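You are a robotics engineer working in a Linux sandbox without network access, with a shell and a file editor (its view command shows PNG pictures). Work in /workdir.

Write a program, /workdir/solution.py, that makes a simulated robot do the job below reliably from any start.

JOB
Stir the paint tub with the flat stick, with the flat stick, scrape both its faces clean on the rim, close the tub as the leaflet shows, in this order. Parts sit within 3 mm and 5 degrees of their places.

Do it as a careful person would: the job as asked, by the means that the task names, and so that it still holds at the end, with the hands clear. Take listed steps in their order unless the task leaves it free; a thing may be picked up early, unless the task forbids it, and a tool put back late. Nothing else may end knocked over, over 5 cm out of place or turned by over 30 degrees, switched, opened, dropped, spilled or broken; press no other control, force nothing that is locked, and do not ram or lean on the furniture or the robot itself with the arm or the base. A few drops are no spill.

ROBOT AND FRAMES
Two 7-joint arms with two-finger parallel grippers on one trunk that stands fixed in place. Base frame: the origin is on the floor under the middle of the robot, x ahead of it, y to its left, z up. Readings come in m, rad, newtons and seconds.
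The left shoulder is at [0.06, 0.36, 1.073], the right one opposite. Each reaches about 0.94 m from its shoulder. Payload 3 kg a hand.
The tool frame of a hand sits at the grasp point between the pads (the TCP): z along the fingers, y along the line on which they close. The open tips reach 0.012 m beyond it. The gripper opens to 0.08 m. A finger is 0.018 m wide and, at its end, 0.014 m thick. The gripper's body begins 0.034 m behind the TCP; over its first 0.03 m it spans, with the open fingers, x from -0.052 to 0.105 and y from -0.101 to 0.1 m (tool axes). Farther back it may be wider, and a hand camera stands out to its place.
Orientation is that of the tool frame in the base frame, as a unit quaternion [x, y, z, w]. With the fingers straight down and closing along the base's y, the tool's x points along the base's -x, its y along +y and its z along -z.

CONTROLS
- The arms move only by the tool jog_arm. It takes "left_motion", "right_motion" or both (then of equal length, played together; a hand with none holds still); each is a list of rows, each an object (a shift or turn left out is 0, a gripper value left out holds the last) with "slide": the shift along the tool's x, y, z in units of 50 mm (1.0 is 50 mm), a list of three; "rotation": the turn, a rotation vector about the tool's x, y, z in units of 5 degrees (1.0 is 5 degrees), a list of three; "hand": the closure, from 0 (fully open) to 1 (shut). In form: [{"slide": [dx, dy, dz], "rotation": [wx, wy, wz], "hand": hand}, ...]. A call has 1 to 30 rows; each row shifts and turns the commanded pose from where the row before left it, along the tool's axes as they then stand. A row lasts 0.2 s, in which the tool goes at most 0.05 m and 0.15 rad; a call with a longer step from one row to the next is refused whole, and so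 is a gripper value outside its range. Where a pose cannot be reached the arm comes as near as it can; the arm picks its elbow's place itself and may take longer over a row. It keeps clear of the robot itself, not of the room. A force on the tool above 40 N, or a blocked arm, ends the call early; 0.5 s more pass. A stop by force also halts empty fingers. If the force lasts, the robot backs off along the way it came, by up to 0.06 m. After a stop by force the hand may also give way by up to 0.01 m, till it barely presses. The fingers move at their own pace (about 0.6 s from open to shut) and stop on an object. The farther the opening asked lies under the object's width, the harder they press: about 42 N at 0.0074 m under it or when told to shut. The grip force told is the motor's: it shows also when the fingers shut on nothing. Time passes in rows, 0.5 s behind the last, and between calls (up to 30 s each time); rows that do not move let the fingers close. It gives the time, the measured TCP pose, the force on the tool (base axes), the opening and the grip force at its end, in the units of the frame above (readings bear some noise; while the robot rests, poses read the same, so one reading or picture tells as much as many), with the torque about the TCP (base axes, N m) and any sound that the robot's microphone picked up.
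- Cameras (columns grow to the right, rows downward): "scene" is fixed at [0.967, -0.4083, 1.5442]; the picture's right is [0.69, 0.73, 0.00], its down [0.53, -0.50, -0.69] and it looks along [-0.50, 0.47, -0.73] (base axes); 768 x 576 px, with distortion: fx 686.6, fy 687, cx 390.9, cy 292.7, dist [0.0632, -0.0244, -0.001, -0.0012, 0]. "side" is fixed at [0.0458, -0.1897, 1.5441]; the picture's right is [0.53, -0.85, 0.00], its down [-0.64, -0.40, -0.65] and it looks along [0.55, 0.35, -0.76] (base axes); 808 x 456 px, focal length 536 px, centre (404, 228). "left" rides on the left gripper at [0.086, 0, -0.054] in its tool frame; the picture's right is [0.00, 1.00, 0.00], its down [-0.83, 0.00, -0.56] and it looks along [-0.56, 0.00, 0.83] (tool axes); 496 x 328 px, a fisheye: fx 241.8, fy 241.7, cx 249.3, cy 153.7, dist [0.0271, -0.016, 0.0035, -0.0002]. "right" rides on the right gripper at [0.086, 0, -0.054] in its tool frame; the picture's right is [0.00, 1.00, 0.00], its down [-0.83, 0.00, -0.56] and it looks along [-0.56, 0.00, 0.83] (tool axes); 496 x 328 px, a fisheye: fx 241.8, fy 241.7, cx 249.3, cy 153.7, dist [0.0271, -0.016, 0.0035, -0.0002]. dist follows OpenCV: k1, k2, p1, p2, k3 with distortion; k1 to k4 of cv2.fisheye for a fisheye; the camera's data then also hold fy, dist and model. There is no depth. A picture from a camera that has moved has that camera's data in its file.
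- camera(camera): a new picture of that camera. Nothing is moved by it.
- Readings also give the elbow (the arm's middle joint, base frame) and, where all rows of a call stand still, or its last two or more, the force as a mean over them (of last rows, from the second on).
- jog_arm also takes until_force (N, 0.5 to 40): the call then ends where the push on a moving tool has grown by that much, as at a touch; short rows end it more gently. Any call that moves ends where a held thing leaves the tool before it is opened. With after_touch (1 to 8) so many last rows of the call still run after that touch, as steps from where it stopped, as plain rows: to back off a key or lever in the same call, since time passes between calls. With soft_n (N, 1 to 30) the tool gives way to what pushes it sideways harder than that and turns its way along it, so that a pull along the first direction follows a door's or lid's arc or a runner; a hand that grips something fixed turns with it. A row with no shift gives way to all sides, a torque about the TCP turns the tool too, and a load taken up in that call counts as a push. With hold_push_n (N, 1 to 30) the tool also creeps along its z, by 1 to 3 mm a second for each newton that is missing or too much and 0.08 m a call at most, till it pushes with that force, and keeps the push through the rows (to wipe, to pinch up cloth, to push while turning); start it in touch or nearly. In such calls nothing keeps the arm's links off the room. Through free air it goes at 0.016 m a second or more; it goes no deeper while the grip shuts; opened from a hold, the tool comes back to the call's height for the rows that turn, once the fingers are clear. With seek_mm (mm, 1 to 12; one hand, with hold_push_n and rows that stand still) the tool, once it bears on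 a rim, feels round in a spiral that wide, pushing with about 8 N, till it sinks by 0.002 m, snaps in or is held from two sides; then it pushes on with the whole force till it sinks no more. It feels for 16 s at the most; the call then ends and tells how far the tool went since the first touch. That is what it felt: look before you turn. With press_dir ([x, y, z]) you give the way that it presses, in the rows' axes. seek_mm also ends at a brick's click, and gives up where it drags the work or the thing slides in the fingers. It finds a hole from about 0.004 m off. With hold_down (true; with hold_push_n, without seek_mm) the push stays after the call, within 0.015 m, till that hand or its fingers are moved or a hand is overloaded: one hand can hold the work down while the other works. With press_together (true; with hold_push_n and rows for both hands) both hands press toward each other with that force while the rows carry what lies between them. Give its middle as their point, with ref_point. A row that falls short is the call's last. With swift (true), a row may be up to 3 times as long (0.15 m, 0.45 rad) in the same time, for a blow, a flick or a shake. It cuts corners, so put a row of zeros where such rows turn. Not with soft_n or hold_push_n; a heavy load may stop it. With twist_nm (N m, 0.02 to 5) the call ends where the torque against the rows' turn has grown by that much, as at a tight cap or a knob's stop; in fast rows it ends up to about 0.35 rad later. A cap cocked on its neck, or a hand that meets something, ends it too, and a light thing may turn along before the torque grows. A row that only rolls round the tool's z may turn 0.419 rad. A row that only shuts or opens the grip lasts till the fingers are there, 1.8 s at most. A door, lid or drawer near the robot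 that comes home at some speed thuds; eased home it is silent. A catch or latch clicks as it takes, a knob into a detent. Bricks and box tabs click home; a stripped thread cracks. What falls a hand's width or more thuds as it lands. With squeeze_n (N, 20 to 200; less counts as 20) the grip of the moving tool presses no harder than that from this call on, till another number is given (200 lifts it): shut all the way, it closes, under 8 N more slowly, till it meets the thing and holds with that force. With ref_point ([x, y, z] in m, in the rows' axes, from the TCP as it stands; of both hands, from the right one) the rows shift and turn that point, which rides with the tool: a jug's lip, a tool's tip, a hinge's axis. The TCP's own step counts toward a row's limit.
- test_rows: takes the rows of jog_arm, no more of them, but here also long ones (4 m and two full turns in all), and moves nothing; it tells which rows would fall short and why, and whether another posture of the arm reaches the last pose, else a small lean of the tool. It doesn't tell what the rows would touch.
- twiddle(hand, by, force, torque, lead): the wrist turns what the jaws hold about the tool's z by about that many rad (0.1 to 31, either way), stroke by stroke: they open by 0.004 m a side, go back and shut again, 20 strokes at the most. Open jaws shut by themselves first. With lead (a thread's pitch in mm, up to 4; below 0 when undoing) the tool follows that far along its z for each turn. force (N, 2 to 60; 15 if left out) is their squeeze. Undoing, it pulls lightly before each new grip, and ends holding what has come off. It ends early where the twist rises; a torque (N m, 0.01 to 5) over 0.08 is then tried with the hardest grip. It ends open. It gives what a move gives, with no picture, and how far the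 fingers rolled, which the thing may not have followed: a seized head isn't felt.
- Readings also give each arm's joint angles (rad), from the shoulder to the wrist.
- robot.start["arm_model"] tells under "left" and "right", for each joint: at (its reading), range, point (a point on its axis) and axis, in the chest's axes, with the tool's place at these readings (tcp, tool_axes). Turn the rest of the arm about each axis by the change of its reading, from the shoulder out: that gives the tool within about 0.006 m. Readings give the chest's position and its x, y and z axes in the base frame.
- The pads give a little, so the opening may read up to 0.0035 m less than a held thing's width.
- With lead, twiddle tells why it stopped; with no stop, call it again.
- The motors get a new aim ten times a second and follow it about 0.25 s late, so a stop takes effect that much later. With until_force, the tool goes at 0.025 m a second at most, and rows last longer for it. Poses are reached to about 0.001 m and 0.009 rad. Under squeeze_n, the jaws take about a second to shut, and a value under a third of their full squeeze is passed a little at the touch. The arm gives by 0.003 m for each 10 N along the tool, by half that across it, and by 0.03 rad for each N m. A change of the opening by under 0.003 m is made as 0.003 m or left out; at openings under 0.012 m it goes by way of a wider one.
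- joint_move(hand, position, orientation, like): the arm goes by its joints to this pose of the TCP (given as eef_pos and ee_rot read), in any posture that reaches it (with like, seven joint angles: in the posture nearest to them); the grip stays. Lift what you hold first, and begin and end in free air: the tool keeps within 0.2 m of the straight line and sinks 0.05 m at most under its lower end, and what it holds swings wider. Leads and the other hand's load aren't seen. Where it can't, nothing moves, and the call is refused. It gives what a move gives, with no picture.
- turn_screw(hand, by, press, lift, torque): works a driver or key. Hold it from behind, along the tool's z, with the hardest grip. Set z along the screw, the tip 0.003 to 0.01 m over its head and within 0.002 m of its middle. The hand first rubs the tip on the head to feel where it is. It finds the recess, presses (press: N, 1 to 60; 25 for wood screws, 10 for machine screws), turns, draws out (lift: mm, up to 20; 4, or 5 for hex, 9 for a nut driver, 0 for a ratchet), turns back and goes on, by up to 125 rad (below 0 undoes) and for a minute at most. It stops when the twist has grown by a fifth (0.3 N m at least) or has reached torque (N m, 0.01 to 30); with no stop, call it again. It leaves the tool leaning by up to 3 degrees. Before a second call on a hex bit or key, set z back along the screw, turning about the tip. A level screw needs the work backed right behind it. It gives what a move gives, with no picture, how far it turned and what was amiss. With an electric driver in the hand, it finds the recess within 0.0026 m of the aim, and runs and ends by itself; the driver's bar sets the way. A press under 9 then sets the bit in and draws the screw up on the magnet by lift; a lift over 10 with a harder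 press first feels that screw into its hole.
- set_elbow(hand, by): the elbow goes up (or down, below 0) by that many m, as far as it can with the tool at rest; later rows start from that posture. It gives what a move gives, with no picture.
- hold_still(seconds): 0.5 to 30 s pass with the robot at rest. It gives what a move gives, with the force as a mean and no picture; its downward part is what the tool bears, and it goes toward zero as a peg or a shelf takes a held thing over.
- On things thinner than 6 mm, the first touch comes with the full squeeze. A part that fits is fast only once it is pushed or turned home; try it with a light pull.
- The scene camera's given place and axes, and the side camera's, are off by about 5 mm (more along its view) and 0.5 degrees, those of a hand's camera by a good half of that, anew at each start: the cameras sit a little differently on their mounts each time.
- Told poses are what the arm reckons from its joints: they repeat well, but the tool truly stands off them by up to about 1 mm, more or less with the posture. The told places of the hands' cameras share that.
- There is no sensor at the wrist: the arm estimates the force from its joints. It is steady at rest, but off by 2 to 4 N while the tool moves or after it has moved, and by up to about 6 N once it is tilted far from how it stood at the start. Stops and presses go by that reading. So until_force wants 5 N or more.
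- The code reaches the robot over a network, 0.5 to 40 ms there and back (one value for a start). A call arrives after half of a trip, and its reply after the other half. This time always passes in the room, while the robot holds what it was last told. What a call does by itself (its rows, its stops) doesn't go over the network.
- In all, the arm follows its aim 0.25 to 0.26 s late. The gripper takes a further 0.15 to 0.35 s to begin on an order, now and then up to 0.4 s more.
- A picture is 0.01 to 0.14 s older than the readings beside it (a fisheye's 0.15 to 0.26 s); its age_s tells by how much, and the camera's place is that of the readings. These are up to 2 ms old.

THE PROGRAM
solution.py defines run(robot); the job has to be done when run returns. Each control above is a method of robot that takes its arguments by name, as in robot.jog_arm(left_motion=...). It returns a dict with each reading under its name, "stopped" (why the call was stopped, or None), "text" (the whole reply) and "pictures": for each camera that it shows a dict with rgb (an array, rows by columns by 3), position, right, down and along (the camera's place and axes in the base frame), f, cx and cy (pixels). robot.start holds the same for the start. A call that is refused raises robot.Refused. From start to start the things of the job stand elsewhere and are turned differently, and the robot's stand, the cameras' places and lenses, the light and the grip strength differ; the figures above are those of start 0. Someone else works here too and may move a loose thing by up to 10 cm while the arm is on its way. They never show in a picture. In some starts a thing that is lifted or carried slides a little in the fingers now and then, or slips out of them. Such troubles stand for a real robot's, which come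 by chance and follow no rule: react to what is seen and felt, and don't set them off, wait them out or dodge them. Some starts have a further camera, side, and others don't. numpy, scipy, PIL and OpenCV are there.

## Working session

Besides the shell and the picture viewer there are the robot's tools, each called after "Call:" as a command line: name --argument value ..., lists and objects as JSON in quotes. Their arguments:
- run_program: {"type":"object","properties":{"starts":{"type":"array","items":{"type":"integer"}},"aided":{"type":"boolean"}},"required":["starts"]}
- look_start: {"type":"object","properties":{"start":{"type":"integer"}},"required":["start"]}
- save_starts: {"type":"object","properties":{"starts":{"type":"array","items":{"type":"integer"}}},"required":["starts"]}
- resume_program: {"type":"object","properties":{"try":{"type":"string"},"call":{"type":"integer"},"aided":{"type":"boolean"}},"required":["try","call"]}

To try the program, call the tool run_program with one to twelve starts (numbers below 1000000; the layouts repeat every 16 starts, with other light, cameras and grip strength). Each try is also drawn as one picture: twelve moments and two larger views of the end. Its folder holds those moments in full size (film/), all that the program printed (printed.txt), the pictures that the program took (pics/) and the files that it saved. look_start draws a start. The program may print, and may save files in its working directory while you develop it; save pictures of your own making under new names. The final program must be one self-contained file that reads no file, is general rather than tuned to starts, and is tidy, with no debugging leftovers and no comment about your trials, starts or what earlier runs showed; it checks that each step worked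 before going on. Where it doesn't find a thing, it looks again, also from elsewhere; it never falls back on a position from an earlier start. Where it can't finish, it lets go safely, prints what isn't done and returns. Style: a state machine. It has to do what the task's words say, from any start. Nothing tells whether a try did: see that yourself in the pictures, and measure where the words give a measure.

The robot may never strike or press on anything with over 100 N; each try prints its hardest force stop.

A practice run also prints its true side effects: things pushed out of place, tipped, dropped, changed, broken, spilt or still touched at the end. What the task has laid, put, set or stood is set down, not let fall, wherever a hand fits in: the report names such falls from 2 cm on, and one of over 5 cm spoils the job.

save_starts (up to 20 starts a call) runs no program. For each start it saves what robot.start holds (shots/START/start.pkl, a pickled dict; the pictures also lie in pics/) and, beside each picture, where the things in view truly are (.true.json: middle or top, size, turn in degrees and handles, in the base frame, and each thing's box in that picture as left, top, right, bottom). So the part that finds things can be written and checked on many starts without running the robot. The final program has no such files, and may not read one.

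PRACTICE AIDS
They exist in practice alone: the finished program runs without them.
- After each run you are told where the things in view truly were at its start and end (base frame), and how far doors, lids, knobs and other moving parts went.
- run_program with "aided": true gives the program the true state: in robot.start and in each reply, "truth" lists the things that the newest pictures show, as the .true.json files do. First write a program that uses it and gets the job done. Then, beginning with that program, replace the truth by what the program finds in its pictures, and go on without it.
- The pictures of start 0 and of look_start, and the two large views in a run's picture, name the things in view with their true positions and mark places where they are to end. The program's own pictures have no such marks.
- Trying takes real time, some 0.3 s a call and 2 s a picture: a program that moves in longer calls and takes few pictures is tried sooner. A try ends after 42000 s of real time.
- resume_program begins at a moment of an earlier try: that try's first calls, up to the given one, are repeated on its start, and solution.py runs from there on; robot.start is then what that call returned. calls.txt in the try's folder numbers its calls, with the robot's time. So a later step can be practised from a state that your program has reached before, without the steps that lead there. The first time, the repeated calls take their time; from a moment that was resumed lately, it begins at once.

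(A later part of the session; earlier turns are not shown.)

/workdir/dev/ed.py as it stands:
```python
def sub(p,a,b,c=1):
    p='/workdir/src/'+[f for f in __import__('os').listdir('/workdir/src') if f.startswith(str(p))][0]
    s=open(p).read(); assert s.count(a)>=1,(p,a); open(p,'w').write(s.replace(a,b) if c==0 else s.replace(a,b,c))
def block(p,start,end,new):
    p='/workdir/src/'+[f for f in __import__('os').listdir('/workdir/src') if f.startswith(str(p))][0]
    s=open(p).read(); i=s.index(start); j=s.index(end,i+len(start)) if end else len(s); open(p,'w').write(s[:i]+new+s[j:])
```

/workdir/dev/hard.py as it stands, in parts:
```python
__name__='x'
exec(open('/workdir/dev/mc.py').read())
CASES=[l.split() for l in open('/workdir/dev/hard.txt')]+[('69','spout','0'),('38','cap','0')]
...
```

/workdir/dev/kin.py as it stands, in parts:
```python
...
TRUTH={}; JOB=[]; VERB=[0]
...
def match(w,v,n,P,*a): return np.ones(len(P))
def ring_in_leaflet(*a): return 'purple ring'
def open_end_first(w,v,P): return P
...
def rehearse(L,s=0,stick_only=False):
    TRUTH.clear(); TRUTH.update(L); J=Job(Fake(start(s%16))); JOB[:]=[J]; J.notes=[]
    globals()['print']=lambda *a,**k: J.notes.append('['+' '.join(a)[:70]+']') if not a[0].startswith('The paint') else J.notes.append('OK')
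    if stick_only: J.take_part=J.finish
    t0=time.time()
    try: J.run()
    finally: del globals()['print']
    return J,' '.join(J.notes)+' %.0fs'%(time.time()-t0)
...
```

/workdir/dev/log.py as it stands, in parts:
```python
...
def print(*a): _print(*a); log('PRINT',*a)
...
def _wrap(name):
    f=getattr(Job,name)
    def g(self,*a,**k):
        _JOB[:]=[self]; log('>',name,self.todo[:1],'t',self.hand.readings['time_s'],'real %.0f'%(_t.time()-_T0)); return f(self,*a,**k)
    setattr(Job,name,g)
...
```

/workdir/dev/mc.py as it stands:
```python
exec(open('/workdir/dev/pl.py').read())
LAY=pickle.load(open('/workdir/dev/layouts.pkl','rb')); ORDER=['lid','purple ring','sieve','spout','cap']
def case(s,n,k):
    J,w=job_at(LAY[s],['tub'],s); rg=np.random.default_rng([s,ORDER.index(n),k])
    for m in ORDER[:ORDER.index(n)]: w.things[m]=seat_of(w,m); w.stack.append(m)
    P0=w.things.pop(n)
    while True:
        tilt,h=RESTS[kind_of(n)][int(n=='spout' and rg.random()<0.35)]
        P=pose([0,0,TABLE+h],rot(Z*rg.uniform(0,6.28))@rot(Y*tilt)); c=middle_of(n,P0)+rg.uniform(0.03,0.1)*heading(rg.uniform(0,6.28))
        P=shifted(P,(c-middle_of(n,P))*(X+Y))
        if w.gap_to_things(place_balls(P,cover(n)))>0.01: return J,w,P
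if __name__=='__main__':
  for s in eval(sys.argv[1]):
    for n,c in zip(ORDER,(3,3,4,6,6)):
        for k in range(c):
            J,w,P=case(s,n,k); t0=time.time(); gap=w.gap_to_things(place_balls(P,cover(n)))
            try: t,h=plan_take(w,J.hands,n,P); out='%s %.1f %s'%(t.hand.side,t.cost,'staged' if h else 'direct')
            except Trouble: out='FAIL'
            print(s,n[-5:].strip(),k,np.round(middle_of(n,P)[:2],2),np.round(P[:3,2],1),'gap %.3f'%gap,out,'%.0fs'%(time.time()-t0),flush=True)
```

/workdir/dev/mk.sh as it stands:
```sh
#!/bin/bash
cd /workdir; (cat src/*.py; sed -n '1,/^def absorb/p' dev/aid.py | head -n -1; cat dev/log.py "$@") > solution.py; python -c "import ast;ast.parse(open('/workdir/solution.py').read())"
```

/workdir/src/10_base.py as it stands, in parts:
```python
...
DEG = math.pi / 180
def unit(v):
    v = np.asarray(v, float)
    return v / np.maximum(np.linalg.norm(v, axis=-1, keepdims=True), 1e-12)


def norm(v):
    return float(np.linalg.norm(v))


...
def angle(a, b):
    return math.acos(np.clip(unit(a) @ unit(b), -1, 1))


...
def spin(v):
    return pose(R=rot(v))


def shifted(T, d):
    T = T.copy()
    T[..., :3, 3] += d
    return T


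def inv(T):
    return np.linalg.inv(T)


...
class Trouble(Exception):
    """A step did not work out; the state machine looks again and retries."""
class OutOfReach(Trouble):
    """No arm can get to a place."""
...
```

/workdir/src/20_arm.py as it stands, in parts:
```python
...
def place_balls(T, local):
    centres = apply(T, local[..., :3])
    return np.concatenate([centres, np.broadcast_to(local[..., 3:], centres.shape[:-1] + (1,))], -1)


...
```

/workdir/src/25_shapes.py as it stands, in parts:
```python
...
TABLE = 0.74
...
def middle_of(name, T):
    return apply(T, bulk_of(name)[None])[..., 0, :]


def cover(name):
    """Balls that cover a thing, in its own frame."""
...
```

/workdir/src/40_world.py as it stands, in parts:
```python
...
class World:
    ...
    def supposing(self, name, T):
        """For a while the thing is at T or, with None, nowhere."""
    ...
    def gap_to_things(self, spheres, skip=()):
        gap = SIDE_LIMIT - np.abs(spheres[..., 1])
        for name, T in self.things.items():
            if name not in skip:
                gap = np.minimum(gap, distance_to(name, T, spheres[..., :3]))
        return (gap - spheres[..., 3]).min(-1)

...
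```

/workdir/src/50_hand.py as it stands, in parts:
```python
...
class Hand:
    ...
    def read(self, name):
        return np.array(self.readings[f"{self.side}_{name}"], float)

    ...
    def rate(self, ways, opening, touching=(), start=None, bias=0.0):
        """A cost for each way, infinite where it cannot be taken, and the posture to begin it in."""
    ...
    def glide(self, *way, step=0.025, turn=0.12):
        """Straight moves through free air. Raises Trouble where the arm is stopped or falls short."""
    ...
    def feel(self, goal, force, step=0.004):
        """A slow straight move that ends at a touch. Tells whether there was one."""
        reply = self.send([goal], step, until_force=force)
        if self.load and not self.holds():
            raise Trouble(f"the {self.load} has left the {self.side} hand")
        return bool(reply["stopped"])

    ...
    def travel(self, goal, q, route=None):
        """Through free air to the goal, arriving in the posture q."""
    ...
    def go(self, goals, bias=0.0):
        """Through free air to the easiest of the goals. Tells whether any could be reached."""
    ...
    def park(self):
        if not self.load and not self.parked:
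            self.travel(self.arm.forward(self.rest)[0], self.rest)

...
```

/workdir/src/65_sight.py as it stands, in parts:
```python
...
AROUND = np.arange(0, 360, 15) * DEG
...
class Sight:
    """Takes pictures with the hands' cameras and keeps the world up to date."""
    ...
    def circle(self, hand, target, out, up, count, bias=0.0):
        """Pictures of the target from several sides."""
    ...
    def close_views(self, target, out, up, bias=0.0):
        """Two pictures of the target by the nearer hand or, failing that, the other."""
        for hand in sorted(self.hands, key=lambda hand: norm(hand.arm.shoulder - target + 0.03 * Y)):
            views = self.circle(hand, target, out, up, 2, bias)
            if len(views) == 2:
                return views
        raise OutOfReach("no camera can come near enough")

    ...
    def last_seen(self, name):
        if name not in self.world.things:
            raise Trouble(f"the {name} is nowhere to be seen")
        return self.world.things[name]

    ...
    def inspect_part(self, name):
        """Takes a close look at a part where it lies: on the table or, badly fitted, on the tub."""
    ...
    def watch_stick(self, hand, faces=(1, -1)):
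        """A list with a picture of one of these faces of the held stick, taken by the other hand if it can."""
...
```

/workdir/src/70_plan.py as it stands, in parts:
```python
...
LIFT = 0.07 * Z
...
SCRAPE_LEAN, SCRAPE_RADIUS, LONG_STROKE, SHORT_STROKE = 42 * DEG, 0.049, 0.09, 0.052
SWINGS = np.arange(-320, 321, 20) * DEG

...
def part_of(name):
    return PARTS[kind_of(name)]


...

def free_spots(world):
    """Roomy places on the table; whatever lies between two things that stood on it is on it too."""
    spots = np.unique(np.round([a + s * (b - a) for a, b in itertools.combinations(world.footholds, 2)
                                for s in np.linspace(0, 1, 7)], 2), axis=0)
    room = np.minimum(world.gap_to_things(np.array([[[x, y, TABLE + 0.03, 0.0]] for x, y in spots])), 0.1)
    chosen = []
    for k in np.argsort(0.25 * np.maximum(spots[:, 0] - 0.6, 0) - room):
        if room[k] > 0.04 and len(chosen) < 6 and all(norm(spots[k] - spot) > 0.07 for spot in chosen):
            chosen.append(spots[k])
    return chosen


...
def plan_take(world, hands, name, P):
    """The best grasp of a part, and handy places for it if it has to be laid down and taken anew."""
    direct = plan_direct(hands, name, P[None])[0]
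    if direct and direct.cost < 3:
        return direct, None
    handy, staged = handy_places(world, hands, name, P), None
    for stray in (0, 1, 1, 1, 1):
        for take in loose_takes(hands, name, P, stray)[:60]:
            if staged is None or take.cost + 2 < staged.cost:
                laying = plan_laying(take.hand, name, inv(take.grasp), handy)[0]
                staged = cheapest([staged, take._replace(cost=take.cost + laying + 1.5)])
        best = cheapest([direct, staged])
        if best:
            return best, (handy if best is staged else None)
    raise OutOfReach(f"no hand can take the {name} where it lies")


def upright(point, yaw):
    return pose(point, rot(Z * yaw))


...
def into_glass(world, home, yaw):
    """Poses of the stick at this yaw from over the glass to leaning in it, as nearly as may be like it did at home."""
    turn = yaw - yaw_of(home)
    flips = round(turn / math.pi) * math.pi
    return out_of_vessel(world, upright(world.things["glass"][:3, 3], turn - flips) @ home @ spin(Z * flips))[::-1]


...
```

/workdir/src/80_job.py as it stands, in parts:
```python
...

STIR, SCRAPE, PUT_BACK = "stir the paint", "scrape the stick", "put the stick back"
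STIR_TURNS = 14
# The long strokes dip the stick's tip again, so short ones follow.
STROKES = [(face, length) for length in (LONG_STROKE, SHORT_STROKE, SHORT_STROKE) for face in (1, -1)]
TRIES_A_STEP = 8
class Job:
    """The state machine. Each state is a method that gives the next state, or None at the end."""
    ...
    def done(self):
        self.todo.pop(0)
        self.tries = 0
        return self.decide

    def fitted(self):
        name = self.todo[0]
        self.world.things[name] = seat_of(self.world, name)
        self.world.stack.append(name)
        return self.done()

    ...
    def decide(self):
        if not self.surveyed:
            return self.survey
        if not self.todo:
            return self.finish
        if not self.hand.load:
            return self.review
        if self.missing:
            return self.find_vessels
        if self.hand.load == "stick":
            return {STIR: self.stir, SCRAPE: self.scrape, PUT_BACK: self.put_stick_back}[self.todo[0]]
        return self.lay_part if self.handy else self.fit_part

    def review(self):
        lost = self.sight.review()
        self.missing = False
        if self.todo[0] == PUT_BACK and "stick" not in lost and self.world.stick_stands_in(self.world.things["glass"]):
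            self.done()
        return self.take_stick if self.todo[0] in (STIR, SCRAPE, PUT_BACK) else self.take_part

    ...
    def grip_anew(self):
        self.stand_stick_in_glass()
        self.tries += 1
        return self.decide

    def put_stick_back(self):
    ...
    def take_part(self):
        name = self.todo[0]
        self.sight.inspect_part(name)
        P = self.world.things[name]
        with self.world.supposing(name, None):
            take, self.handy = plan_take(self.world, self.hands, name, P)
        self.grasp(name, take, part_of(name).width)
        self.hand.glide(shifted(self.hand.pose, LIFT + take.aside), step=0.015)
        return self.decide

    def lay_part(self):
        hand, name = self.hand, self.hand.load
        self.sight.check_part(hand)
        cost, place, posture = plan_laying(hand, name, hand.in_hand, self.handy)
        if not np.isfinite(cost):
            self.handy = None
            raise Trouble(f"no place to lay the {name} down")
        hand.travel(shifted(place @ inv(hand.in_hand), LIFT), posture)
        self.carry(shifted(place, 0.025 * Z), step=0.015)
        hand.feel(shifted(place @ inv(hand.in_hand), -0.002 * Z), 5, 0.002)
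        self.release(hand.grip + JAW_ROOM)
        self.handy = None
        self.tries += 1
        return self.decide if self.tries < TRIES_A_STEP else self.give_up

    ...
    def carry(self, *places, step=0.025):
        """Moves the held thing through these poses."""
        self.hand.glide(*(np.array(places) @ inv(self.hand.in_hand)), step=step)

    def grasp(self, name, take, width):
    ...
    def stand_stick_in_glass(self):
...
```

```bash
cd /workdir && rm -rf bak/src_ctx8a && cp -r src bak/src_ctx8a && python3 - <<'E'
exec(open('/workdir/dev/ed.py').read())
sub(70,"def free_spots(world):","def free_spots(world, count=6, spacing=0.07):")
sub(70,"len(chosen) < 6 and all(norm(spots[k] - spot) > 0.07 for spot in chosen)","len(chosen) < count and all(norm(spots[k] - spot) > spacing for spot in chosen)")
sub(70,'''"""The best grasp of a part, and handy places for it if it has to be laid down and taken anew."""''','''"""The best grasp of a part or None, and handy places for it if it has to be laid down and taken anew."""''')
sub(70,'''    raise OutOfReach(f"no hand can take the {name} where it lies")''','''    return None, None''')
sub(70,"SWINGS = np","RAKE_CLEARANCE, RAKE_LIFT = 0.004, 0.11 * Z\nSWINGS = np")
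s=open('/workdir/src/70_plan.py').read().rstrip('\n')+'''


def plan_raking(world, hand, name, P):
    """Poses of the held stick, and the posture to begin in, for pushing the part at P to a roomy place."""
    middle, part, ways, bias = middle_of(name, P), place_balls(P, cover(name)), [], []
    for spot in free_spots(world, 200, 0.015):
        push = np.r_[spot - middle[:2], 0]
        behind = unit(push) * (((part[:, :3] - middle) @ unit(push) - part[:, 3]).min() - 0.008)
        first = upright([*(middle + behind)[:2], TABLE + RAKE_CLEARANCE], math.atan2(-push[0], push[1]))
        both = np.vstack([part, place_balls(first, cover("stick"))])
        gaps = world.gap_to_things(both + np.linspace(0, np.r_[push, 0], 20)[:, None])
        if 0.03 < norm(push) < 0.25 and gaps.min() > 0:
            last = shifted(first, push + 0.008 * unit(push))
            way = np.array([shifted(first, RAKE_LIFT), first, last, shifted(last, RAKE_LIFT - 0.01 * unit(push))])
            ways += [way, way @ spin(Z * math.pi)]
            bias += 2 * [8 * norm(push) + 12 * max(spot[0], 0.7) - 30 * min(gaps[-1], 0.07) - 80 * min(*gaps, 0.02)]
    if ways:
        cost, q = hand.rate(np.array(ways) @ inv(hand.in_hand), 0.002, bias=np.array(bias))
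        if np.isfinite(cost.min()):
            return ways[cost.argmin()], q[cost.argmin()]
    raise OutOfReach(f"neither a hand nor the stick can get at the {name}")


'''
open('/workdir/src/70_plan.py','w').write(s)
sub(80,'''STIR, SCRAPE, PUT_BACK = "stir the paint", "scrape the stick", "put the stick back"
''','''STIR, SCRAPE, PUT_BACK = "stir the paint", "scrape the stick", "put the stick back"
RAKE = "push the next part to where a hand can take it"
''')
sub(80,'''    def fitted(self):''','''    def again(self):
        self.tries += 1
        return self.decide if self.tries < TRIES_A_STEP else self.give_up

    def fitted(self):''')
sub(80,"{STIR: self.stir, SCRAPE: self.scrape, PUT_BACK: self.put_stick_back}[self.todo[0]]","{STIR: self.stir, SCRAPE: self.scrape, RAKE: self.rake}.get(self.todo[0], self.put_stick_back)")
sub(80,"self.todo[0] in (STIR, SCRAPE, PUT_BACK) else","self.todo[0] in (STIR, SCRAPE, PUT_BACK, RAKE) else")
sub(80,'''        self.stand_stick_in_glass()
        self.tries += 1
        return self.decide
''','''        self.stand_stick_in_glass()
        return self.again()
''')
sub(80,'''        self.handy = None
        self.tries += 1
        return self.decide if self.tries < TRIES_A_STEP else self.give_up
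''','''        self.handy = None
        return self.again()
''')
sub(80,'''        self.grasp(name, take, part_of(name).width)
        self.hand.glide(shifted(self.hand.pose, LIFT + take.aside), step=0.015)
        return self.decide
''','''        if not take:
            self.todo.insert(0, RAKE)
            return self.take_stick
        self.grasp(name, take, part_of(name).width)
        self.hand.glide(shifted(self.hand.pose, LIFT + take.aside), step=0.015)
        return self.decide

    def rake(self):
        hand, name = self.hand, self.todo[1]
        self.sight.watch_stick(hand)
        P = self.sight.last_seen(name)
        with self.world.supposing(name, None):
            (over, first, last, away), posture = plan_raking(self.world, hand, name, P)
        hand.travel(over @ inv(hand.in_hand), posture)
        if not hand.feel(first @ inv(hand.in_hand), 6, 0.005):
            hand.feel(last @ inv(hand.in_hand), 6, 0.003)
        self.carry(shifted(hand.held, (away - last)[:3, 3]), step=0.012)
        if not hand.go(np.array([into_glass(self.world, self.stick_home, a)[0] for a in AROUND]) @ inv(hand.in_hand)):
            raise Trouble("no clear way back to the glass")
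        self.todo.pop(0)
        return self.again()
''')
E
awk 'length>120' src/*.py
cat > /tmp/k3.py <<'E'
__name__='x'
exec(open('/workdir/dev/mc.py').read().replace('rg.uniform(0.03,0.1)','rg.uniform(0.05 if k>=100 else 0.03,0.1)'))
exec(open('/workdir/dev/kin.py').read().split('\n',1)[1])
_pr=plan_raking
def plan_raking(w,h,n,P):
    way,q=_pr(w,h,n,P); d=(way[2]-way[1])[:3,3]; TRUTH[n]=shifted(P,d-0.008*unit(d)); JOB[0].notes.append('RAKE %s'%np.round(d[:2],2)); return way,q
def still(S,v,n): return n in S.world.things and norm(S.world.things[n]-TRUTH[n])<0.003
Sight.still_there=still
cases=[l.split()[:3] for f in ('a','b','c') for l in open(f'/tmp/mc_{f}.txt') if 'FAIL' in l]
_s=Job.survey
def survey(J):
    w=J.world; w.things=dict(TRUTH); w.level=TABLE; w.stack=list(STACK); w.footholds=FOOT; J.surveyed=True; J.todo=[N]
    for h in J.hands: h.park()
    return J.take_part
Job.survey=survey; TRIES_A_STEP=4
for s,n,k in cases[int(sys.argv[1])::2]:
    N='purple ring' if n=='ring' else n; J,w,P=case(int(s),N,int(k)); STACK=w.stack; FOOT=w.footholds
    J,txt=rehearse({**w.things,N:P},int(s)); print(s,n,k,np.round(middle_of(N,P)[:2],2),txt,flush=True)
E
(nohup python3 /tmp/k3.py 0 > /tmp/a.txt 2>&1 &); (nohup python3 /tmp/k3.py 1 > /tmp/b.txt 2>&1 &); sleep 560; cat /tmp/a.txt /tmp/b.txt | cut -c1-300
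```

```text
6 sieve 1 [0.61 0.16] stick:l0.3 RAKE [-0.04 -0.02] sieve:l5.0s sieve:r0.5 OK 17s
10 sieve 2 [0.89 0.02] [Trying again: no camera can come near enough.] [Trying again: no camera can come near enough.] [Trying again: no camera can come near enough.] [Trying again: no camera can come near enough.] [Not done: fit the sieve] 1s
13 spout 0 [0.78 0.08] stick:l0.2 RAKE [ 0.03 -0.1 ] spout:r2.3s spout:r0.6 OK 20s
13 spout 4 [0.88 0.07] stick:l0.3 [Trying again: neither a hand nor the stick can get at the spout.] [Trying again: neither a hand nor the stick can get at the spout.] [Trying again: neither a hand nor the stick can get at the spout.] [Trying again: neither a hand nor the stick can get at the spout.
13 cap 3 [0.76 0.14] stick:l0.2 RAKE [-0.04  0.07] cap:l3.8s cap:l0.7 OK 18s
5 spout 100 [ 0.87 -0.01] stick:l0.1 [Trying again: neither a hand nor the stick can get at the spout.] [Trying again: neither a hand nor the stick can get at the spout.] [Trying again: neither a hand nor the stick can get at the spout.] [Trying again: neither a hand nor the stick can get at the spo
13 spout 100 [0.81 0.07] stick:l0.2 [Trying again: neither a hand nor the stick can get at the spout.] [Trying again: neither a hand nor the stick can get at the spout.] [Trying again: neither a hand nor the stick can get at the spout.] [Trying again: neither a hand nor the stick can get at the spou
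14 sieve 100 [0.59 0.18] stick:l0.1 RAKE [ 0.06 -0.03] sieve:l4.4s sieve:l0.4 OK 18s
7 sieve 101 [0.57 0.3 ] stick:l0.1 RAKE [-0.05 -0.02] sieve:l4.5s sieve:r0.4 OK 19s
14 sieve 101 [0.51 0.2 ] stick:l0.1 RAKE [ 0.06 -0.03] sieve:l2.7 OK 11s
13 cap 102 [0.78 0.09] stick:l0.2 RAKE [ 0.03 -0.06] cap:r3.4s cap:r0.7 OK 20s
13 cap 103 [0.77 0.1 ] stick:l0.2 RAKE [ 0.02 -0.08] cap:r3.1s cap:l1.4 OK 19s
0 spout 105 [0.85 0.03] stick:l0.2 [Trying again: neither a hand nor the stick can get at the spout.] [Trying again: neither a hand nor the stick can get at the spout.] [Trying again: neither a hand nor the stick can get at the spout.] [Trying again: neither a hand nor the stick can get at the spout
13 cap 106 [0.78 0.09] stick:l0.3 RAKE [ 0.03 -0.06] cap:r3.7s cap:l0.7 OK 19s
13 spout 107 [0.76 0.06] stick:l0.2 RAKE [-0.02 -0.16] spout:r0.7 OK 14s
13 cap 108 [0.82 0.22] stick:l0.3 RAKE [-0.07 -0.03] cap:l3.1s cap:r1.0 OK 19s
0 sieve 110 [0.61 0.15] stick:l0.1 RAKE [-0.11  0.01] sieve:l2.5s sieve:l0.4 OK 19s
7 sieve 110 [0.57 0.29] stick:l0.1 RAKE [-0.06 -0.02] sieve:l4.9s sieve:r0.5 OK 17s
4 sieve 112 [0.67 0.02] stick:l0.1 RAKE [-0.06 -0.  ] sieve:l1.9 OK 12s
9 ring 112 [0.61 0.11] stick:l0.2 RAKE [-0.01  0.07] ring:l0.7 OK 20s
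10 sieve 0 [ 0.93 -0.02] [Trying again: no camera can come near enough.] [Trying again: no camera can come near enough.] [Trying again: no camera can come near enough.] [Trying again: no camera can come near enough.] [Not done: fit the sieve] 1s
5 spout 4 [ 0.9  -0.04] [Trying again: no camera can come near enough.] [Trying again: no camera can come near enough.] [Trying again: no camera can come near enough.] [Trying again: no camera can come near enough.] [Not done: fit the spout] 1s
13 spout 3 [0.92 0.02] [Trying again: no camera can come near enough.] [Trying again: no camera can come near enough.] [Trying again: no camera can come near enough.] [Trying again: no camera can come near enough.] [Not done: fit the spout] 1s
13 cap 1 [0.76 0.11] stick:l0.3 RAKE [ 0.03 -0.09] cap:r3.8s cap:l0.7 OK 18s
4 spout 100 [0.85 0.08] stick:l0.1 [Trying again: neither a hand nor the stick can get at the spout.] [Trying again: neither a hand nor the stick can get at the spout.] [Trying again: neither a hand nor the stick can get at the spout.] [Trying again: neither a hand nor the stick can get at the spout
11 sieve 100 [0.85 0.09] stick:l0.2 [Trying again: neither a hand nor the stick can get at the sieve.] [Trying again: neither a hand nor the stick can get at the sieve.] [Trying again: neither a hand nor the stick can get at the sieve.] [Trying again: neither a hand nor the stick can get at the siev
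13 cap 100 [0.77 0.12] stick:l0.3 RAKE [-0.05  0.09] cap:l3.5s cap:r1.1 OK 17s
6 cap 101 [0.79 0.1 ] [Trying again: no camera can come near enough.] [Trying again: no camera can come near enough.] [Trying again: no camera can come near enough.] [Trying again: no camera can come near enough.] [Not done: fit the cap] 0s
11 sieve 101 [0.84 0.05] stick:l0.2 [Trying again: neither a hand nor the stick can get at the sieve.] [Trying again: neither a hand nor the stick can get at the sieve.] [Trying again: neither a hand nor the stick can get at the sieve.] [Trying again: neither a hand nor the stick can get at the siev
4 spout 102 [0.86 0.06] stick:l0.2 [Trying again: neither a hand nor the stick can get at the spout.] [Trying again: neither a hand nor the stick can get at the spout.] [Trying again: neither a hand nor the stick can get at the spout.] [Trying again: neither a hand nor the stick can get at the spout
8 sieve 103 [0.87 0.03] stick:l0.2 [Trying again: neither a hand nor the stick can get at the sieve.] [Trying again: neither a hand nor the stick can get at the sieve.] [Trying again: neither a hand nor the stick can get at the sieve.] [Trying again: neither a hand nor the stick can get at the sieve
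7 sieve 104 [0.56 0.3 ] stick:l0.1 RAKE [-0.08 -0.05] sieve:l1.7 OK 12s
13 cap 105 [0.76 0.11] stick:l0.3 RAKE [ 0.03 -0.1 ] cap:r3.6s cap:l0.6 OK 20s
6 cap 107 [0.8  0.25] stick:l0.2 [Trying again: neither a hand nor the stick can get at the cap.] [Trying again: neither a hand nor the stick can get at the cap.] [Trying again: neither a hand nor the stick can get at the cap.] [Trying again: neither a hand nor the stick can get at the cap.] [Not do
13 cap 107 [0.75 0.07] stick:l0.3 RAKE [-0.01 -0.18] cap:r1.0 OK 14s
12 ring 109 [0.49 0.19] [Trying again: no camera can come near enough.] [Trying again: no camera can come near enough.] [Trying again: no camera can come near enough.] [Trying again: no camera can come near enough.] [Not done: fit the purple ring] 0s
6 cap 110 [0.8  0.09] [Trying again: no camera can come near enough.] [Trying again: no camera can come near enough.] [Trying again: no camera can come near enough.] [Trying again: no camera can come near enough.] [Not done: fit the cap] 0s
13 cap 110 [0.81 0.21] stick:l0.2 RAKE [-0.07 -0.03] cap:l2.8s cap:l0.9 OK 20s
4 spout 112 [0.74 0.08] stick:l0.1 RAKE [-0.02  0.04] stick:l0.1 RAKE [ 0.   -0.05] spout:r4.6s spout:l0.7 OK 34s
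4 spout 113 [0.85 0.06] stick:l0.2 [Trying again: neither a hand nor the stick can get at the spout.] [Trying again: neither a hand nor the stick can get at the spout.] [Trying again: neither a hand nor the stick can get at the spout.] [Trying again: neither a hand nor the stick can get at the spout
```

```bash
cd /workdir && python3 - <<'E'
exec(open('/workdir/dev/ed.py').read())
block(70,"def plan_raking(",None,'''def plan_raking(world, hand, name, P):
    """Poses of the held stick, and the posture to begin in, for pushing the part at P to a roomy place."""
    part, under, ways, bias = place_balls(P, cover(name)), np.r_[middle_of(name, P)[:2], TABLE + RAKE_CLEARANCE], [], []
    for spot, lean in itertools.product(free_spots(world, 200, 0.015), np.array([0, 15, 30]) * DEG):
        push = np.r_[spot - under[:2], 0]
        first = upright(under, math.atan2(-push[0], push[1])) @ spin(-X * lean)
        behind = (part[:, 3] - (part[:, :3] - under) @ first[:3, 1]).max() / math.cos(lean) + 0.008
        first = shifted(first, -behind * unit(push))
        both = np.vstack([part, place_balls(first, cover("stick"))])
        gaps = world.gap_to_things(both + np.linspace(0, np.r_[push, 0], 20)[:, None])
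        if 0.03 < norm(push) < 0.25 and gaps.min() > 0:
            way = np.array([shifted(first, d) for d in (RAKE_LIFT, 0, push, 0.9 * push + RAKE_LIFT)])
            cramped = 50 * max(0.07 - gaps[-1], 0) + 80 * max(0.02 - gaps.min(), 0) + 15 * max(spot[0] - 0.7, 0)
            ways += [way, way @ spin(Z * math.pi)]
            bias += 2 * [cramped + 8 * norm(push) + lean]
    if ways:
        cost, q = hand.rate(np.array(ways) @ inv(hand.in_hand), 0.002, bias=np.array(bias))
        if np.isfinite(cost.min()):
            return ways[cost.argmin()], q[cost.argmin()]
    raise OutOfReach(f"neither a hand nor the stick can get at the {name}")


''')
sub(65,'''        """Two pictures of the target by the nearer hand or, failing that, the other."""
        for hand in sorted(self.hands, key=lambda hand: norm(hand.arm.shoulder - target + 0.03 * Y)):
            views = self.circle(hand, target, out, up, 2, bias)
''','''        """Two pictures of the target by the nearer hand or, failing that, by the other or from farther off."""
        hands = sorted(self.hands, key=lambda hand: norm(hand.arm.shoulder - target + 0.03 * Y))
        for scale, hand in itertools.product((1, 1.4, 2), hands):
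            views = self.circle(hand, target, out * scale, up * scale, 2, bias)
''')
E
awk 'length>120' src/*.py; sed -i 's/TRIES_A_STEP=4/TRIES_A_STEP=3/' /tmp/k3.py
(nohup python3 /tmp/k3.py 0 > /tmp/a.txt 2>&1 &); (nohup python3 /tmp/k3.py 1 > /tmp/b.txt 2>&1 &); sleep 480; cat /tmp/a.txt /tmp/b.txt | cut -c1-170
```

```text
6 sieve 1 [0.61 0.16] stick:l0.3 RAKE [ 0.05 -0.01] sieve:l6.0s sieve:l0.4 OK 18s
10 sieve 2 [0.89 0.02] stick:l0.1 RAKE [-0.15  0.04] sieve:r2.0 OK 17s
13 spout 0 [0.78 0.08] stick:l0.2 RAKE [ 0.03 -0.09] spout:r2.4s spout:r0.6 OK 19s
13 spout 4 [0.88 0.07] stick:l0.3 RAKE [-0.07 -0.08] spout:r3.0s spout:l0.7 OK 22s
13 cap 3 [0.76 0.14] stick:l0.2 RAKE [-0.04  0.06] cap:l3.7s cap:l0.7 OK 19s
5 spout 100 [ 0.87 -0.01] stick:l0.1 RAKE [-0.16  0.06] spout:l2.4s spout:l0.7 OK 30s
13 spout 100 [0.81 0.07] stick:l0.2 RAKE [-0.04  0.02] stick:l0.3 RAKE [ 0.03 -0.1 ] spout:r0.9 OK 27s
14 sieve 100 [0.59 0.18] stick:l0.1 RAKE [ 0.05 -0.02] sieve:l4.9s sieve:l0.4 OK 18s
7 sieve 101 [0.57 0.3 ] stick:l0.1 RAKE [-0.08 -0.05] sieve:l3.1s sieve:r0.4 OK 19s
14 sieve 101 [0.51 0.2 ] stick:l0.1 RAKE [ 0.13 -0.04] sieve:l3.9s sieve:l0.5 OK 18s
13 cap 102 [0.78 0.09] stick:l0.2 RAKE [ 0.03 -0.1 ] cap:r2.4s cap:l0.7 OK 21s
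13 cap 103 [0.77 0.1 ] stick:l0.2 RAKE [ 0.04 -0.11] cap:r2.4s cap:l1.3 OK 21s
0 spout 105 [0.85 0.03] stick:l0.2 RAKE [-0.06 -0.03] spout:r3.3s spout:l1.1 OK 30s
13 cap 106 [0.78 0.09] stick:l0.3 RAKE [ 0.04 -0.08] cap:r2.4s cap:r0.6 OK 21s
13 spout 107 [0.76 0.06] stick:l0.2 RAKE [-0.02 -0.16] spout:r0.7 OK 15s
13 cap 108 [0.82 0.22] stick:l0.3 RAKE [-0.07 -0.03] cap:l3.3s cap:r1.1 OK 20s
0 sieve 110 [0.61 0.15] stick:l0.1 RAKE [-0.1   0.01] sieve:r2.8s sieve:l0.9 OK 20s
7 sieve 110 [0.57 0.29] stick:l0.1 RAKE [-0.08 -0.04] sieve:l1.6 OK 13s
4 sieve 112 [0.67 0.02] stick:l0.1 RAKE [-0.23 -0.04] sieve:l0.4 OK 13s
9 ring 112 [0.61 0.11] stick:l0.2 RAKE [-0.04  0.05] ring:r0.1 OK 24s
10 sieve 0 [ 0.93 -0.02] stick:l0.1 RAKE [-0.19  0.08] sieve:l2.0s sieve:l0.4 OK 24s
5 spout 4 [ 0.9  -0.04] stick:l0.1 RAKE [-0.19  0.09] spout:l0.7 OK 18s
13 spout 3 [0.92 0.02] stick:l0.3 RAKE [-0.1  -0.01] spout:r4.0s spout:l0.8 OK 25s
13 cap 1 [0.76 0.11] stick:l0.3 RAKE [-0.02 -0.21] cap:r0.7 OK 12s
4 spout 100 [0.85 0.08] stick:l0.1 RAKE [-0.14 -0.1 ] spout:l2.2s spout:l0.7 OK 24s
11 sieve 100 [0.85 0.09] stick:l0.2 RAKE [-0.15 -0.14] sieve:r1.0 OK 18s
13 cap 100 [0.77 0.12] stick:l0.3 RAKE [-0.03 -0.22] cap:r1.6 OK 13s
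6 cap 101 [0.79 0.1 ] stick:l0.2 RAKE [-0.13  0.05] cap:l2.8s cap:r1.0 OK 20s
11 sieve 101 [0.84 0.05] stick:l0.2 RAKE [-0.14 -0.1 ] sieve:r1.2 OK 19s
4 spout 102 [0.86 0.06] stick:l0.2 RAKE [-0.11 -0.06] spout:r2.2s spout:r0.6 OK 28s
8 sieve 103 [0.87 0.03] stick:l0.2 RAKE [-0.05  0.02] sieve:l3.2s sieve:r0.5 OK 27s
7 sieve 104 [0.56 0.3 ] stick:l0.1 RAKE [-0.07 -0.05] sieve:l1.8 OK 13s
13 cap 105 [0.76 0.11] stick:l0.3 RAKE [-0.02 -0.21] cap:l0.7 OK 14s
6 cap 107 [0.8  0.25] stick:l0.2 RAKE [-0.02 -0.11] cap:l2.6s cap:l0.7 OK 20s
13 cap 107 [0.75 0.07] stick:l0.3 RAKE [-0.01 -0.17] cap:r1.0 OK 14s
12 ring 109 [0.49 0.19] stick:r0.1 RAKE [-0.07 -0.03] ring:r0.2 OK 24s
6 cap 110 [0.8  0.09] stick:l0.2 RAKE [-0.14  0.06] cap:l2.6s cap:l0.7 OK 20s
13 cap 110 [0.81 0.21] stick:l0.2 RAKE [-0.06 -0.02] cap:l2.9s cap:l0.9 OK 20s
4 spout 112 [0.74 0.08] stick:l0.1 RAKE [ 0.01 -0.08] spout:r2.2s spout:l0.6 OK 24s
4 spout 113 [0.85 0.06] stick:l0.2 RAKE [-0.14 -0.08] spout:r2.7 OK 17s
```

```bash
cd /workdir && cat dev/parts.py; cat > dev/rake.py <<'E'


_wrap('rake')
_pr=plan_raking
def plan_raking(w,h,n,P):
    way,q=_pr(w,h,n,P); d=(way[2]-way[1])[:3,3]; print('RAKE',n,np.round(middle_of(n,P)[:2],3),'to',np.round((middle_of(n,P)+d)[:2],3),'lean %.0f'%(angle(way[1][:3,2],Z)/DEG)); return way,q
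_sv=Job.survey
def _survey(self):
    _sv(self); self.todo=['spout','cap','sieve']; return self.take_part
Job.survey=_survey
_RAKED=set()
def _tp(self):
    name=self.todo[0]; self.sight.inspect_part(name); P=self.world.things[name]
    if name in _RAKED:
        print('NOW',name,np.round(middle_of(name,P)[:2],3),np.round(P[:3,2],1)); return self.done()
    _RAKED.add(name); self.todo.insert(0,RAKE); return self.take_stick
Job.take_part=_tp
E
dev/mk.sh dev/rake.py
```

```text
_sv=Job.survey
def _sv2(self):
    _sv(self); self.todo=self.todo[3:]; return self.take_part
Job.survey=_sv2
```

Call:
run_program --starts '[37,45,38,42]' --aided true

```text
start 37: the program ran to its end; ended at 565 s after 333 calls; force stops 0; side effects: none; picture: runs/038_start37/film.png
truly, at the start (base frame, m): flat stick middle [0.647, -0.044, 0.849], turned -93.0 degrees; paint tub middle [0.51, 0.018, 0.786], turned 0.0 degrees; purple ring middle [0.389, -0.043, 0.746], turned 96.0 degrees; sieve middle [0.735, 0.012, 0.755], turned 51.0 degrees; tub lid middle [0.529, -0.123, 0.76], turned 87.0 degrees; spout middle [0.816, -0.049, 0.76], turned -123.0 degrees; spout cap middle [0.428, 0.114, 0.748], turned 17.0 degrees; leaflet middle [0.558, 0.335, 0.873], turned 15.0 degrees; drip glass middle [0.646, -0.062, 0.79], turned -3.0 degrees
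truly, at the end (base frame, m): flat stick middle [0.646, -0.047, 0.848], turned -94.0 degrees; paint tub middle [0.51, 0.018, 0.786], turned 0.0 degrees; purple ring middle [0.389, -0.043, 0.746], turned 96.0 degrees; sieve middle [0.687, 0.001, 0.755], turned 58.0 degrees; tub lid middle [0.529, -0.123, 0.76], turned 87.0 degrees; spout middle [0.752, -0.03, 0.756], turned 130.0 degrees; spout cap middle [0.627, 0.167, 0.748], turned -75.0 degrees
RAKE spout [ 0.821 -0.041] to [ 0.73 -0.06] lean 30
NOW spout [ 0.755 -0.023] [-0.3 -0.8 -0.5]
RAKE cap [0.427 0.114] to [0.63 0.17] lean 0
NOW cap [0.627 0.167] [ 1.   0.3 -0. ]
RAKE sieve [0.734 0.012] to [0.68 0.  ] lean 0
NOW sieve [0.687 0.001] [0. 0. 1.]
The paint is stirred, the stick is scraped and the tub is closed.

start 45: the program ran to its end; ended at 548 s after 345 calls; force stops 0; side effects: none; picture: runs/038_start45/film.png
truly, at the start (base frame, m): flat stick middle [0.832, 0.144, 0.849], turned -123.0 degrees; paint tub middle [0.66, 0.068, 0.786], turned 0.0 degrees; purple ring middle [0.554, 0.121, 0.746], turned -108.0 degrees; sieve middle [0.736, -0.098, 0.755], turned -30.0 degrees; tub lid middle [0.497, -0.074, 0.76], turned 130.0 degrees; spout middle [0.842, 0.02, 0.76], turned 36.0 degrees; spout cap middle [0.733, 0.163, 0.748], turned -138.0 degrees; leaflet middle [0.663, 0.347, 0.873], turned 6.0 degrees; yellow ring middle [0.475, 0.183, 0.746], turned 0.0 degrees; green ring middle [0.435, 0.103, 0.746], turned 0.0 degrees; drip glass middle [0.822, 0.13, 0.79], turned -33.0 degrees
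truly, at the end (base frame, m): flat stick middle [0.832, 0.144, 0.847], turned -123.0 degrees; paint tub middle [0.66, 0.068, 0.786], turned 0.0 degrees; purple ring middle [0.554, 0.121, 0.746], turned -108.0 degrees; sieve middle [0.706, -0.099, 0.755], turned -35.0 degrees; tub lid middle [0.497, -0.074, 0.76], turned 130.0 degrees; spout middle [0.823, 0.046, 0.761], turned 125.0 degrees; spout cap middle [0.693, 0.202, 0.748], turned -45.0 degrees
RAKE spout [0.834 0.014] to [0.8  0.02] lean 15
NOW spout [0.816 0.04 ] [0.8 0.6 0. ]
RAKE cap [0.734 0.163] to [0.67 0.19] lean 0
NOW cap [0.694 0.203] [-0.7 -0.7  0. ]
RAKE sieve [ 0.736 -0.099] to [ 0.7 -0.1] lean 15
NOW sieve [ 0.706 -0.099] [0. 0. 1.]
The paint is stirred, the stick is scraped and the tub is closed.

start 38: the program ran to its end; ended at 531 s after 316 calls; force stops 0; side effects: none; picture: runs/038_start38/film.png
truly, at the start (base frame, m): flat stick middle [0.785, 0.066, 0.849], turned -84.0 degrees; paint tub middle [0.61, 0.018, 0.786], turned 0.0 degrees; purple ring middle [0.473, 0.012, 0.746], turned -171.0 degrees; sieve middle [0.549, 0.163, 0.755], turned -96.0 degrees; tub lid middle [0.563, -0.122, 0.76], turned -63.0 degrees; spout middle [0.778, -0.113, 0.76], turned 31.0 degrees; spout cap middle [0.775, 0.164, 0.748], turned 142.0 degrees; leaflet middle [0.564, 0.309, 0.873], turned 2.0 degrees; green ring middle [0.385, 0.053, 0.746], turned 0.0 degrees; yellow ring middle [0.425, 0.133, 0.746], turned 0.0 degrees
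truly, at the end (base frame, m): flat stick middle [0.785, 0.064, 0.846], turned -82.0 degrees; paint tub middle [0.61, 0.018, 0.786], turned 0.0 degrees; purple ring middle [0.473, 0.012, 0.746], turned -171.0 degrees; sieve middle [0.594, 0.151, 0.755], turned -90.0 degrees; tub lid middle [0.563, -0.122, 0.76], turned -63.0 degrees; spout middle [0.757, -0.078, 0.76], turned 120.0 degrees; spout cap middle [0.743, 0.131, 0.748], turned 51.0 degrees
RAKE spout [ 0.771 -0.118] to [ 0.77 -0.07] lean 15
NOW spout [ 0.75  -0.082] [0.9 0.5 0. ]
RAKE cap [0.775 0.165] to [0.72 0.15] lean 0
NOW cap [0.743 0.133] [-0.8  0.6  0. ]
RAKE sieve [0.549 0.164] to [0.6  0.15] lean 0
NOW sieve [0.593 0.152] [0. 0. 1.]
The paint is stirred, the stick is scraped and the tub is closed.

start 42: the program ran to its end; ended at 561 s after 342 calls; force stops 0; side effects: none; picture: runs/038_start42/film.png
truly, at the start (base frame, m): flat stick middle [0.658, 0.191, 0.849], turned -127.0 degrees; paint tub middle [0.56, 0.068, 0.786], turned 0.0 degrees; purple ring middle [0.38, -0.001, 0.746], turned -44.0 degrees; sieve middle [0.855, -0.011, 0.755], turned -138.0 degrees; tub lid middle [0.547, -0.081, 0.76], turned -16.0 degrees; spout middle [0.738, -0.067, 0.76], turned 26.0 degrees; spout cap middle [0.515, 0.2, 0.748], turned -147.0 degrees; leaflet middle [0.542, 0.373, 0.873], turned 1.0 degrees; drip glass middle [0.648, 0.177, 0.79], turned -37.0 degrees; yellow ring middle [0.375, 0.183, 0.746], turned 0.0 degrees; green ring middle [0.335, 0.103, 0.746], turned 0.0 degrees
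truly, at the end (base frame, m): flat stick middle [0.658, 0.19, 0.849], turned -129.0 degrees; paint tub middle [0.56, 0.068, 0.786], turned 0.0 degrees; purple ring middle [0.38, -0.001, 0.746], turned -44.0 degrees; sieve middle [0.711, 0.027, 0.755], turned -141.0 degrees; tub lid middle [0.547, -0.081, 0.76], turned -16.0 degrees; spout middle [0.709, -0.074, 0.76], turned 131.0 degrees; spout cap middle [0.481, 0.214, 0.748], turned 131.0 degrees
RAKE spout [ 0.73  -0.071] to [ 0.69 -0.08] lean 15
NOW spout [ 0.702 -0.08 ] [0.7 0.7 0. ]
RAKE cap [0.515 0.199] to [0.47 0.2 ] lean 0
NOW cap [0.481 0.213] [-0.8 -0.6  0. ]
RAKE sieve [ 0.856 -0.01 ] to [0.71 0.03] lean 30
NOW sieve [0.711 0.026] [0. 0. 1.]
The paint is stirred, the stick is scraped and the tub is closed.
```

```bash
cd /workdir && python3 - <<'E'
exec(open('/workdir/dev/ed.py').read())
sub(70,"cramped + 8 * norm(push) + lean","cramped + 5 * norm(push) + lean")
E
sed -e "s/^cases=.*/cases=[(s,n,k) for k in range(200,204) for s in range(16) for n in ORDER]/" -e "s/\[int(sys.argv\[1\])::2\]//" -e "s/TRIES_A_STEP=3/TRIES_A_STEP=5/" /tmp/k3.py > /tmp/k4.py; cp /tmp/k3.py dev/k3.py; cp /tmp/k4.py dev/k4.py; (nohup nice python3 /tmp/k4.py > /tmp/k4.txt 2>&1 &); dev/mk.sh
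```

```text
(no output)
```

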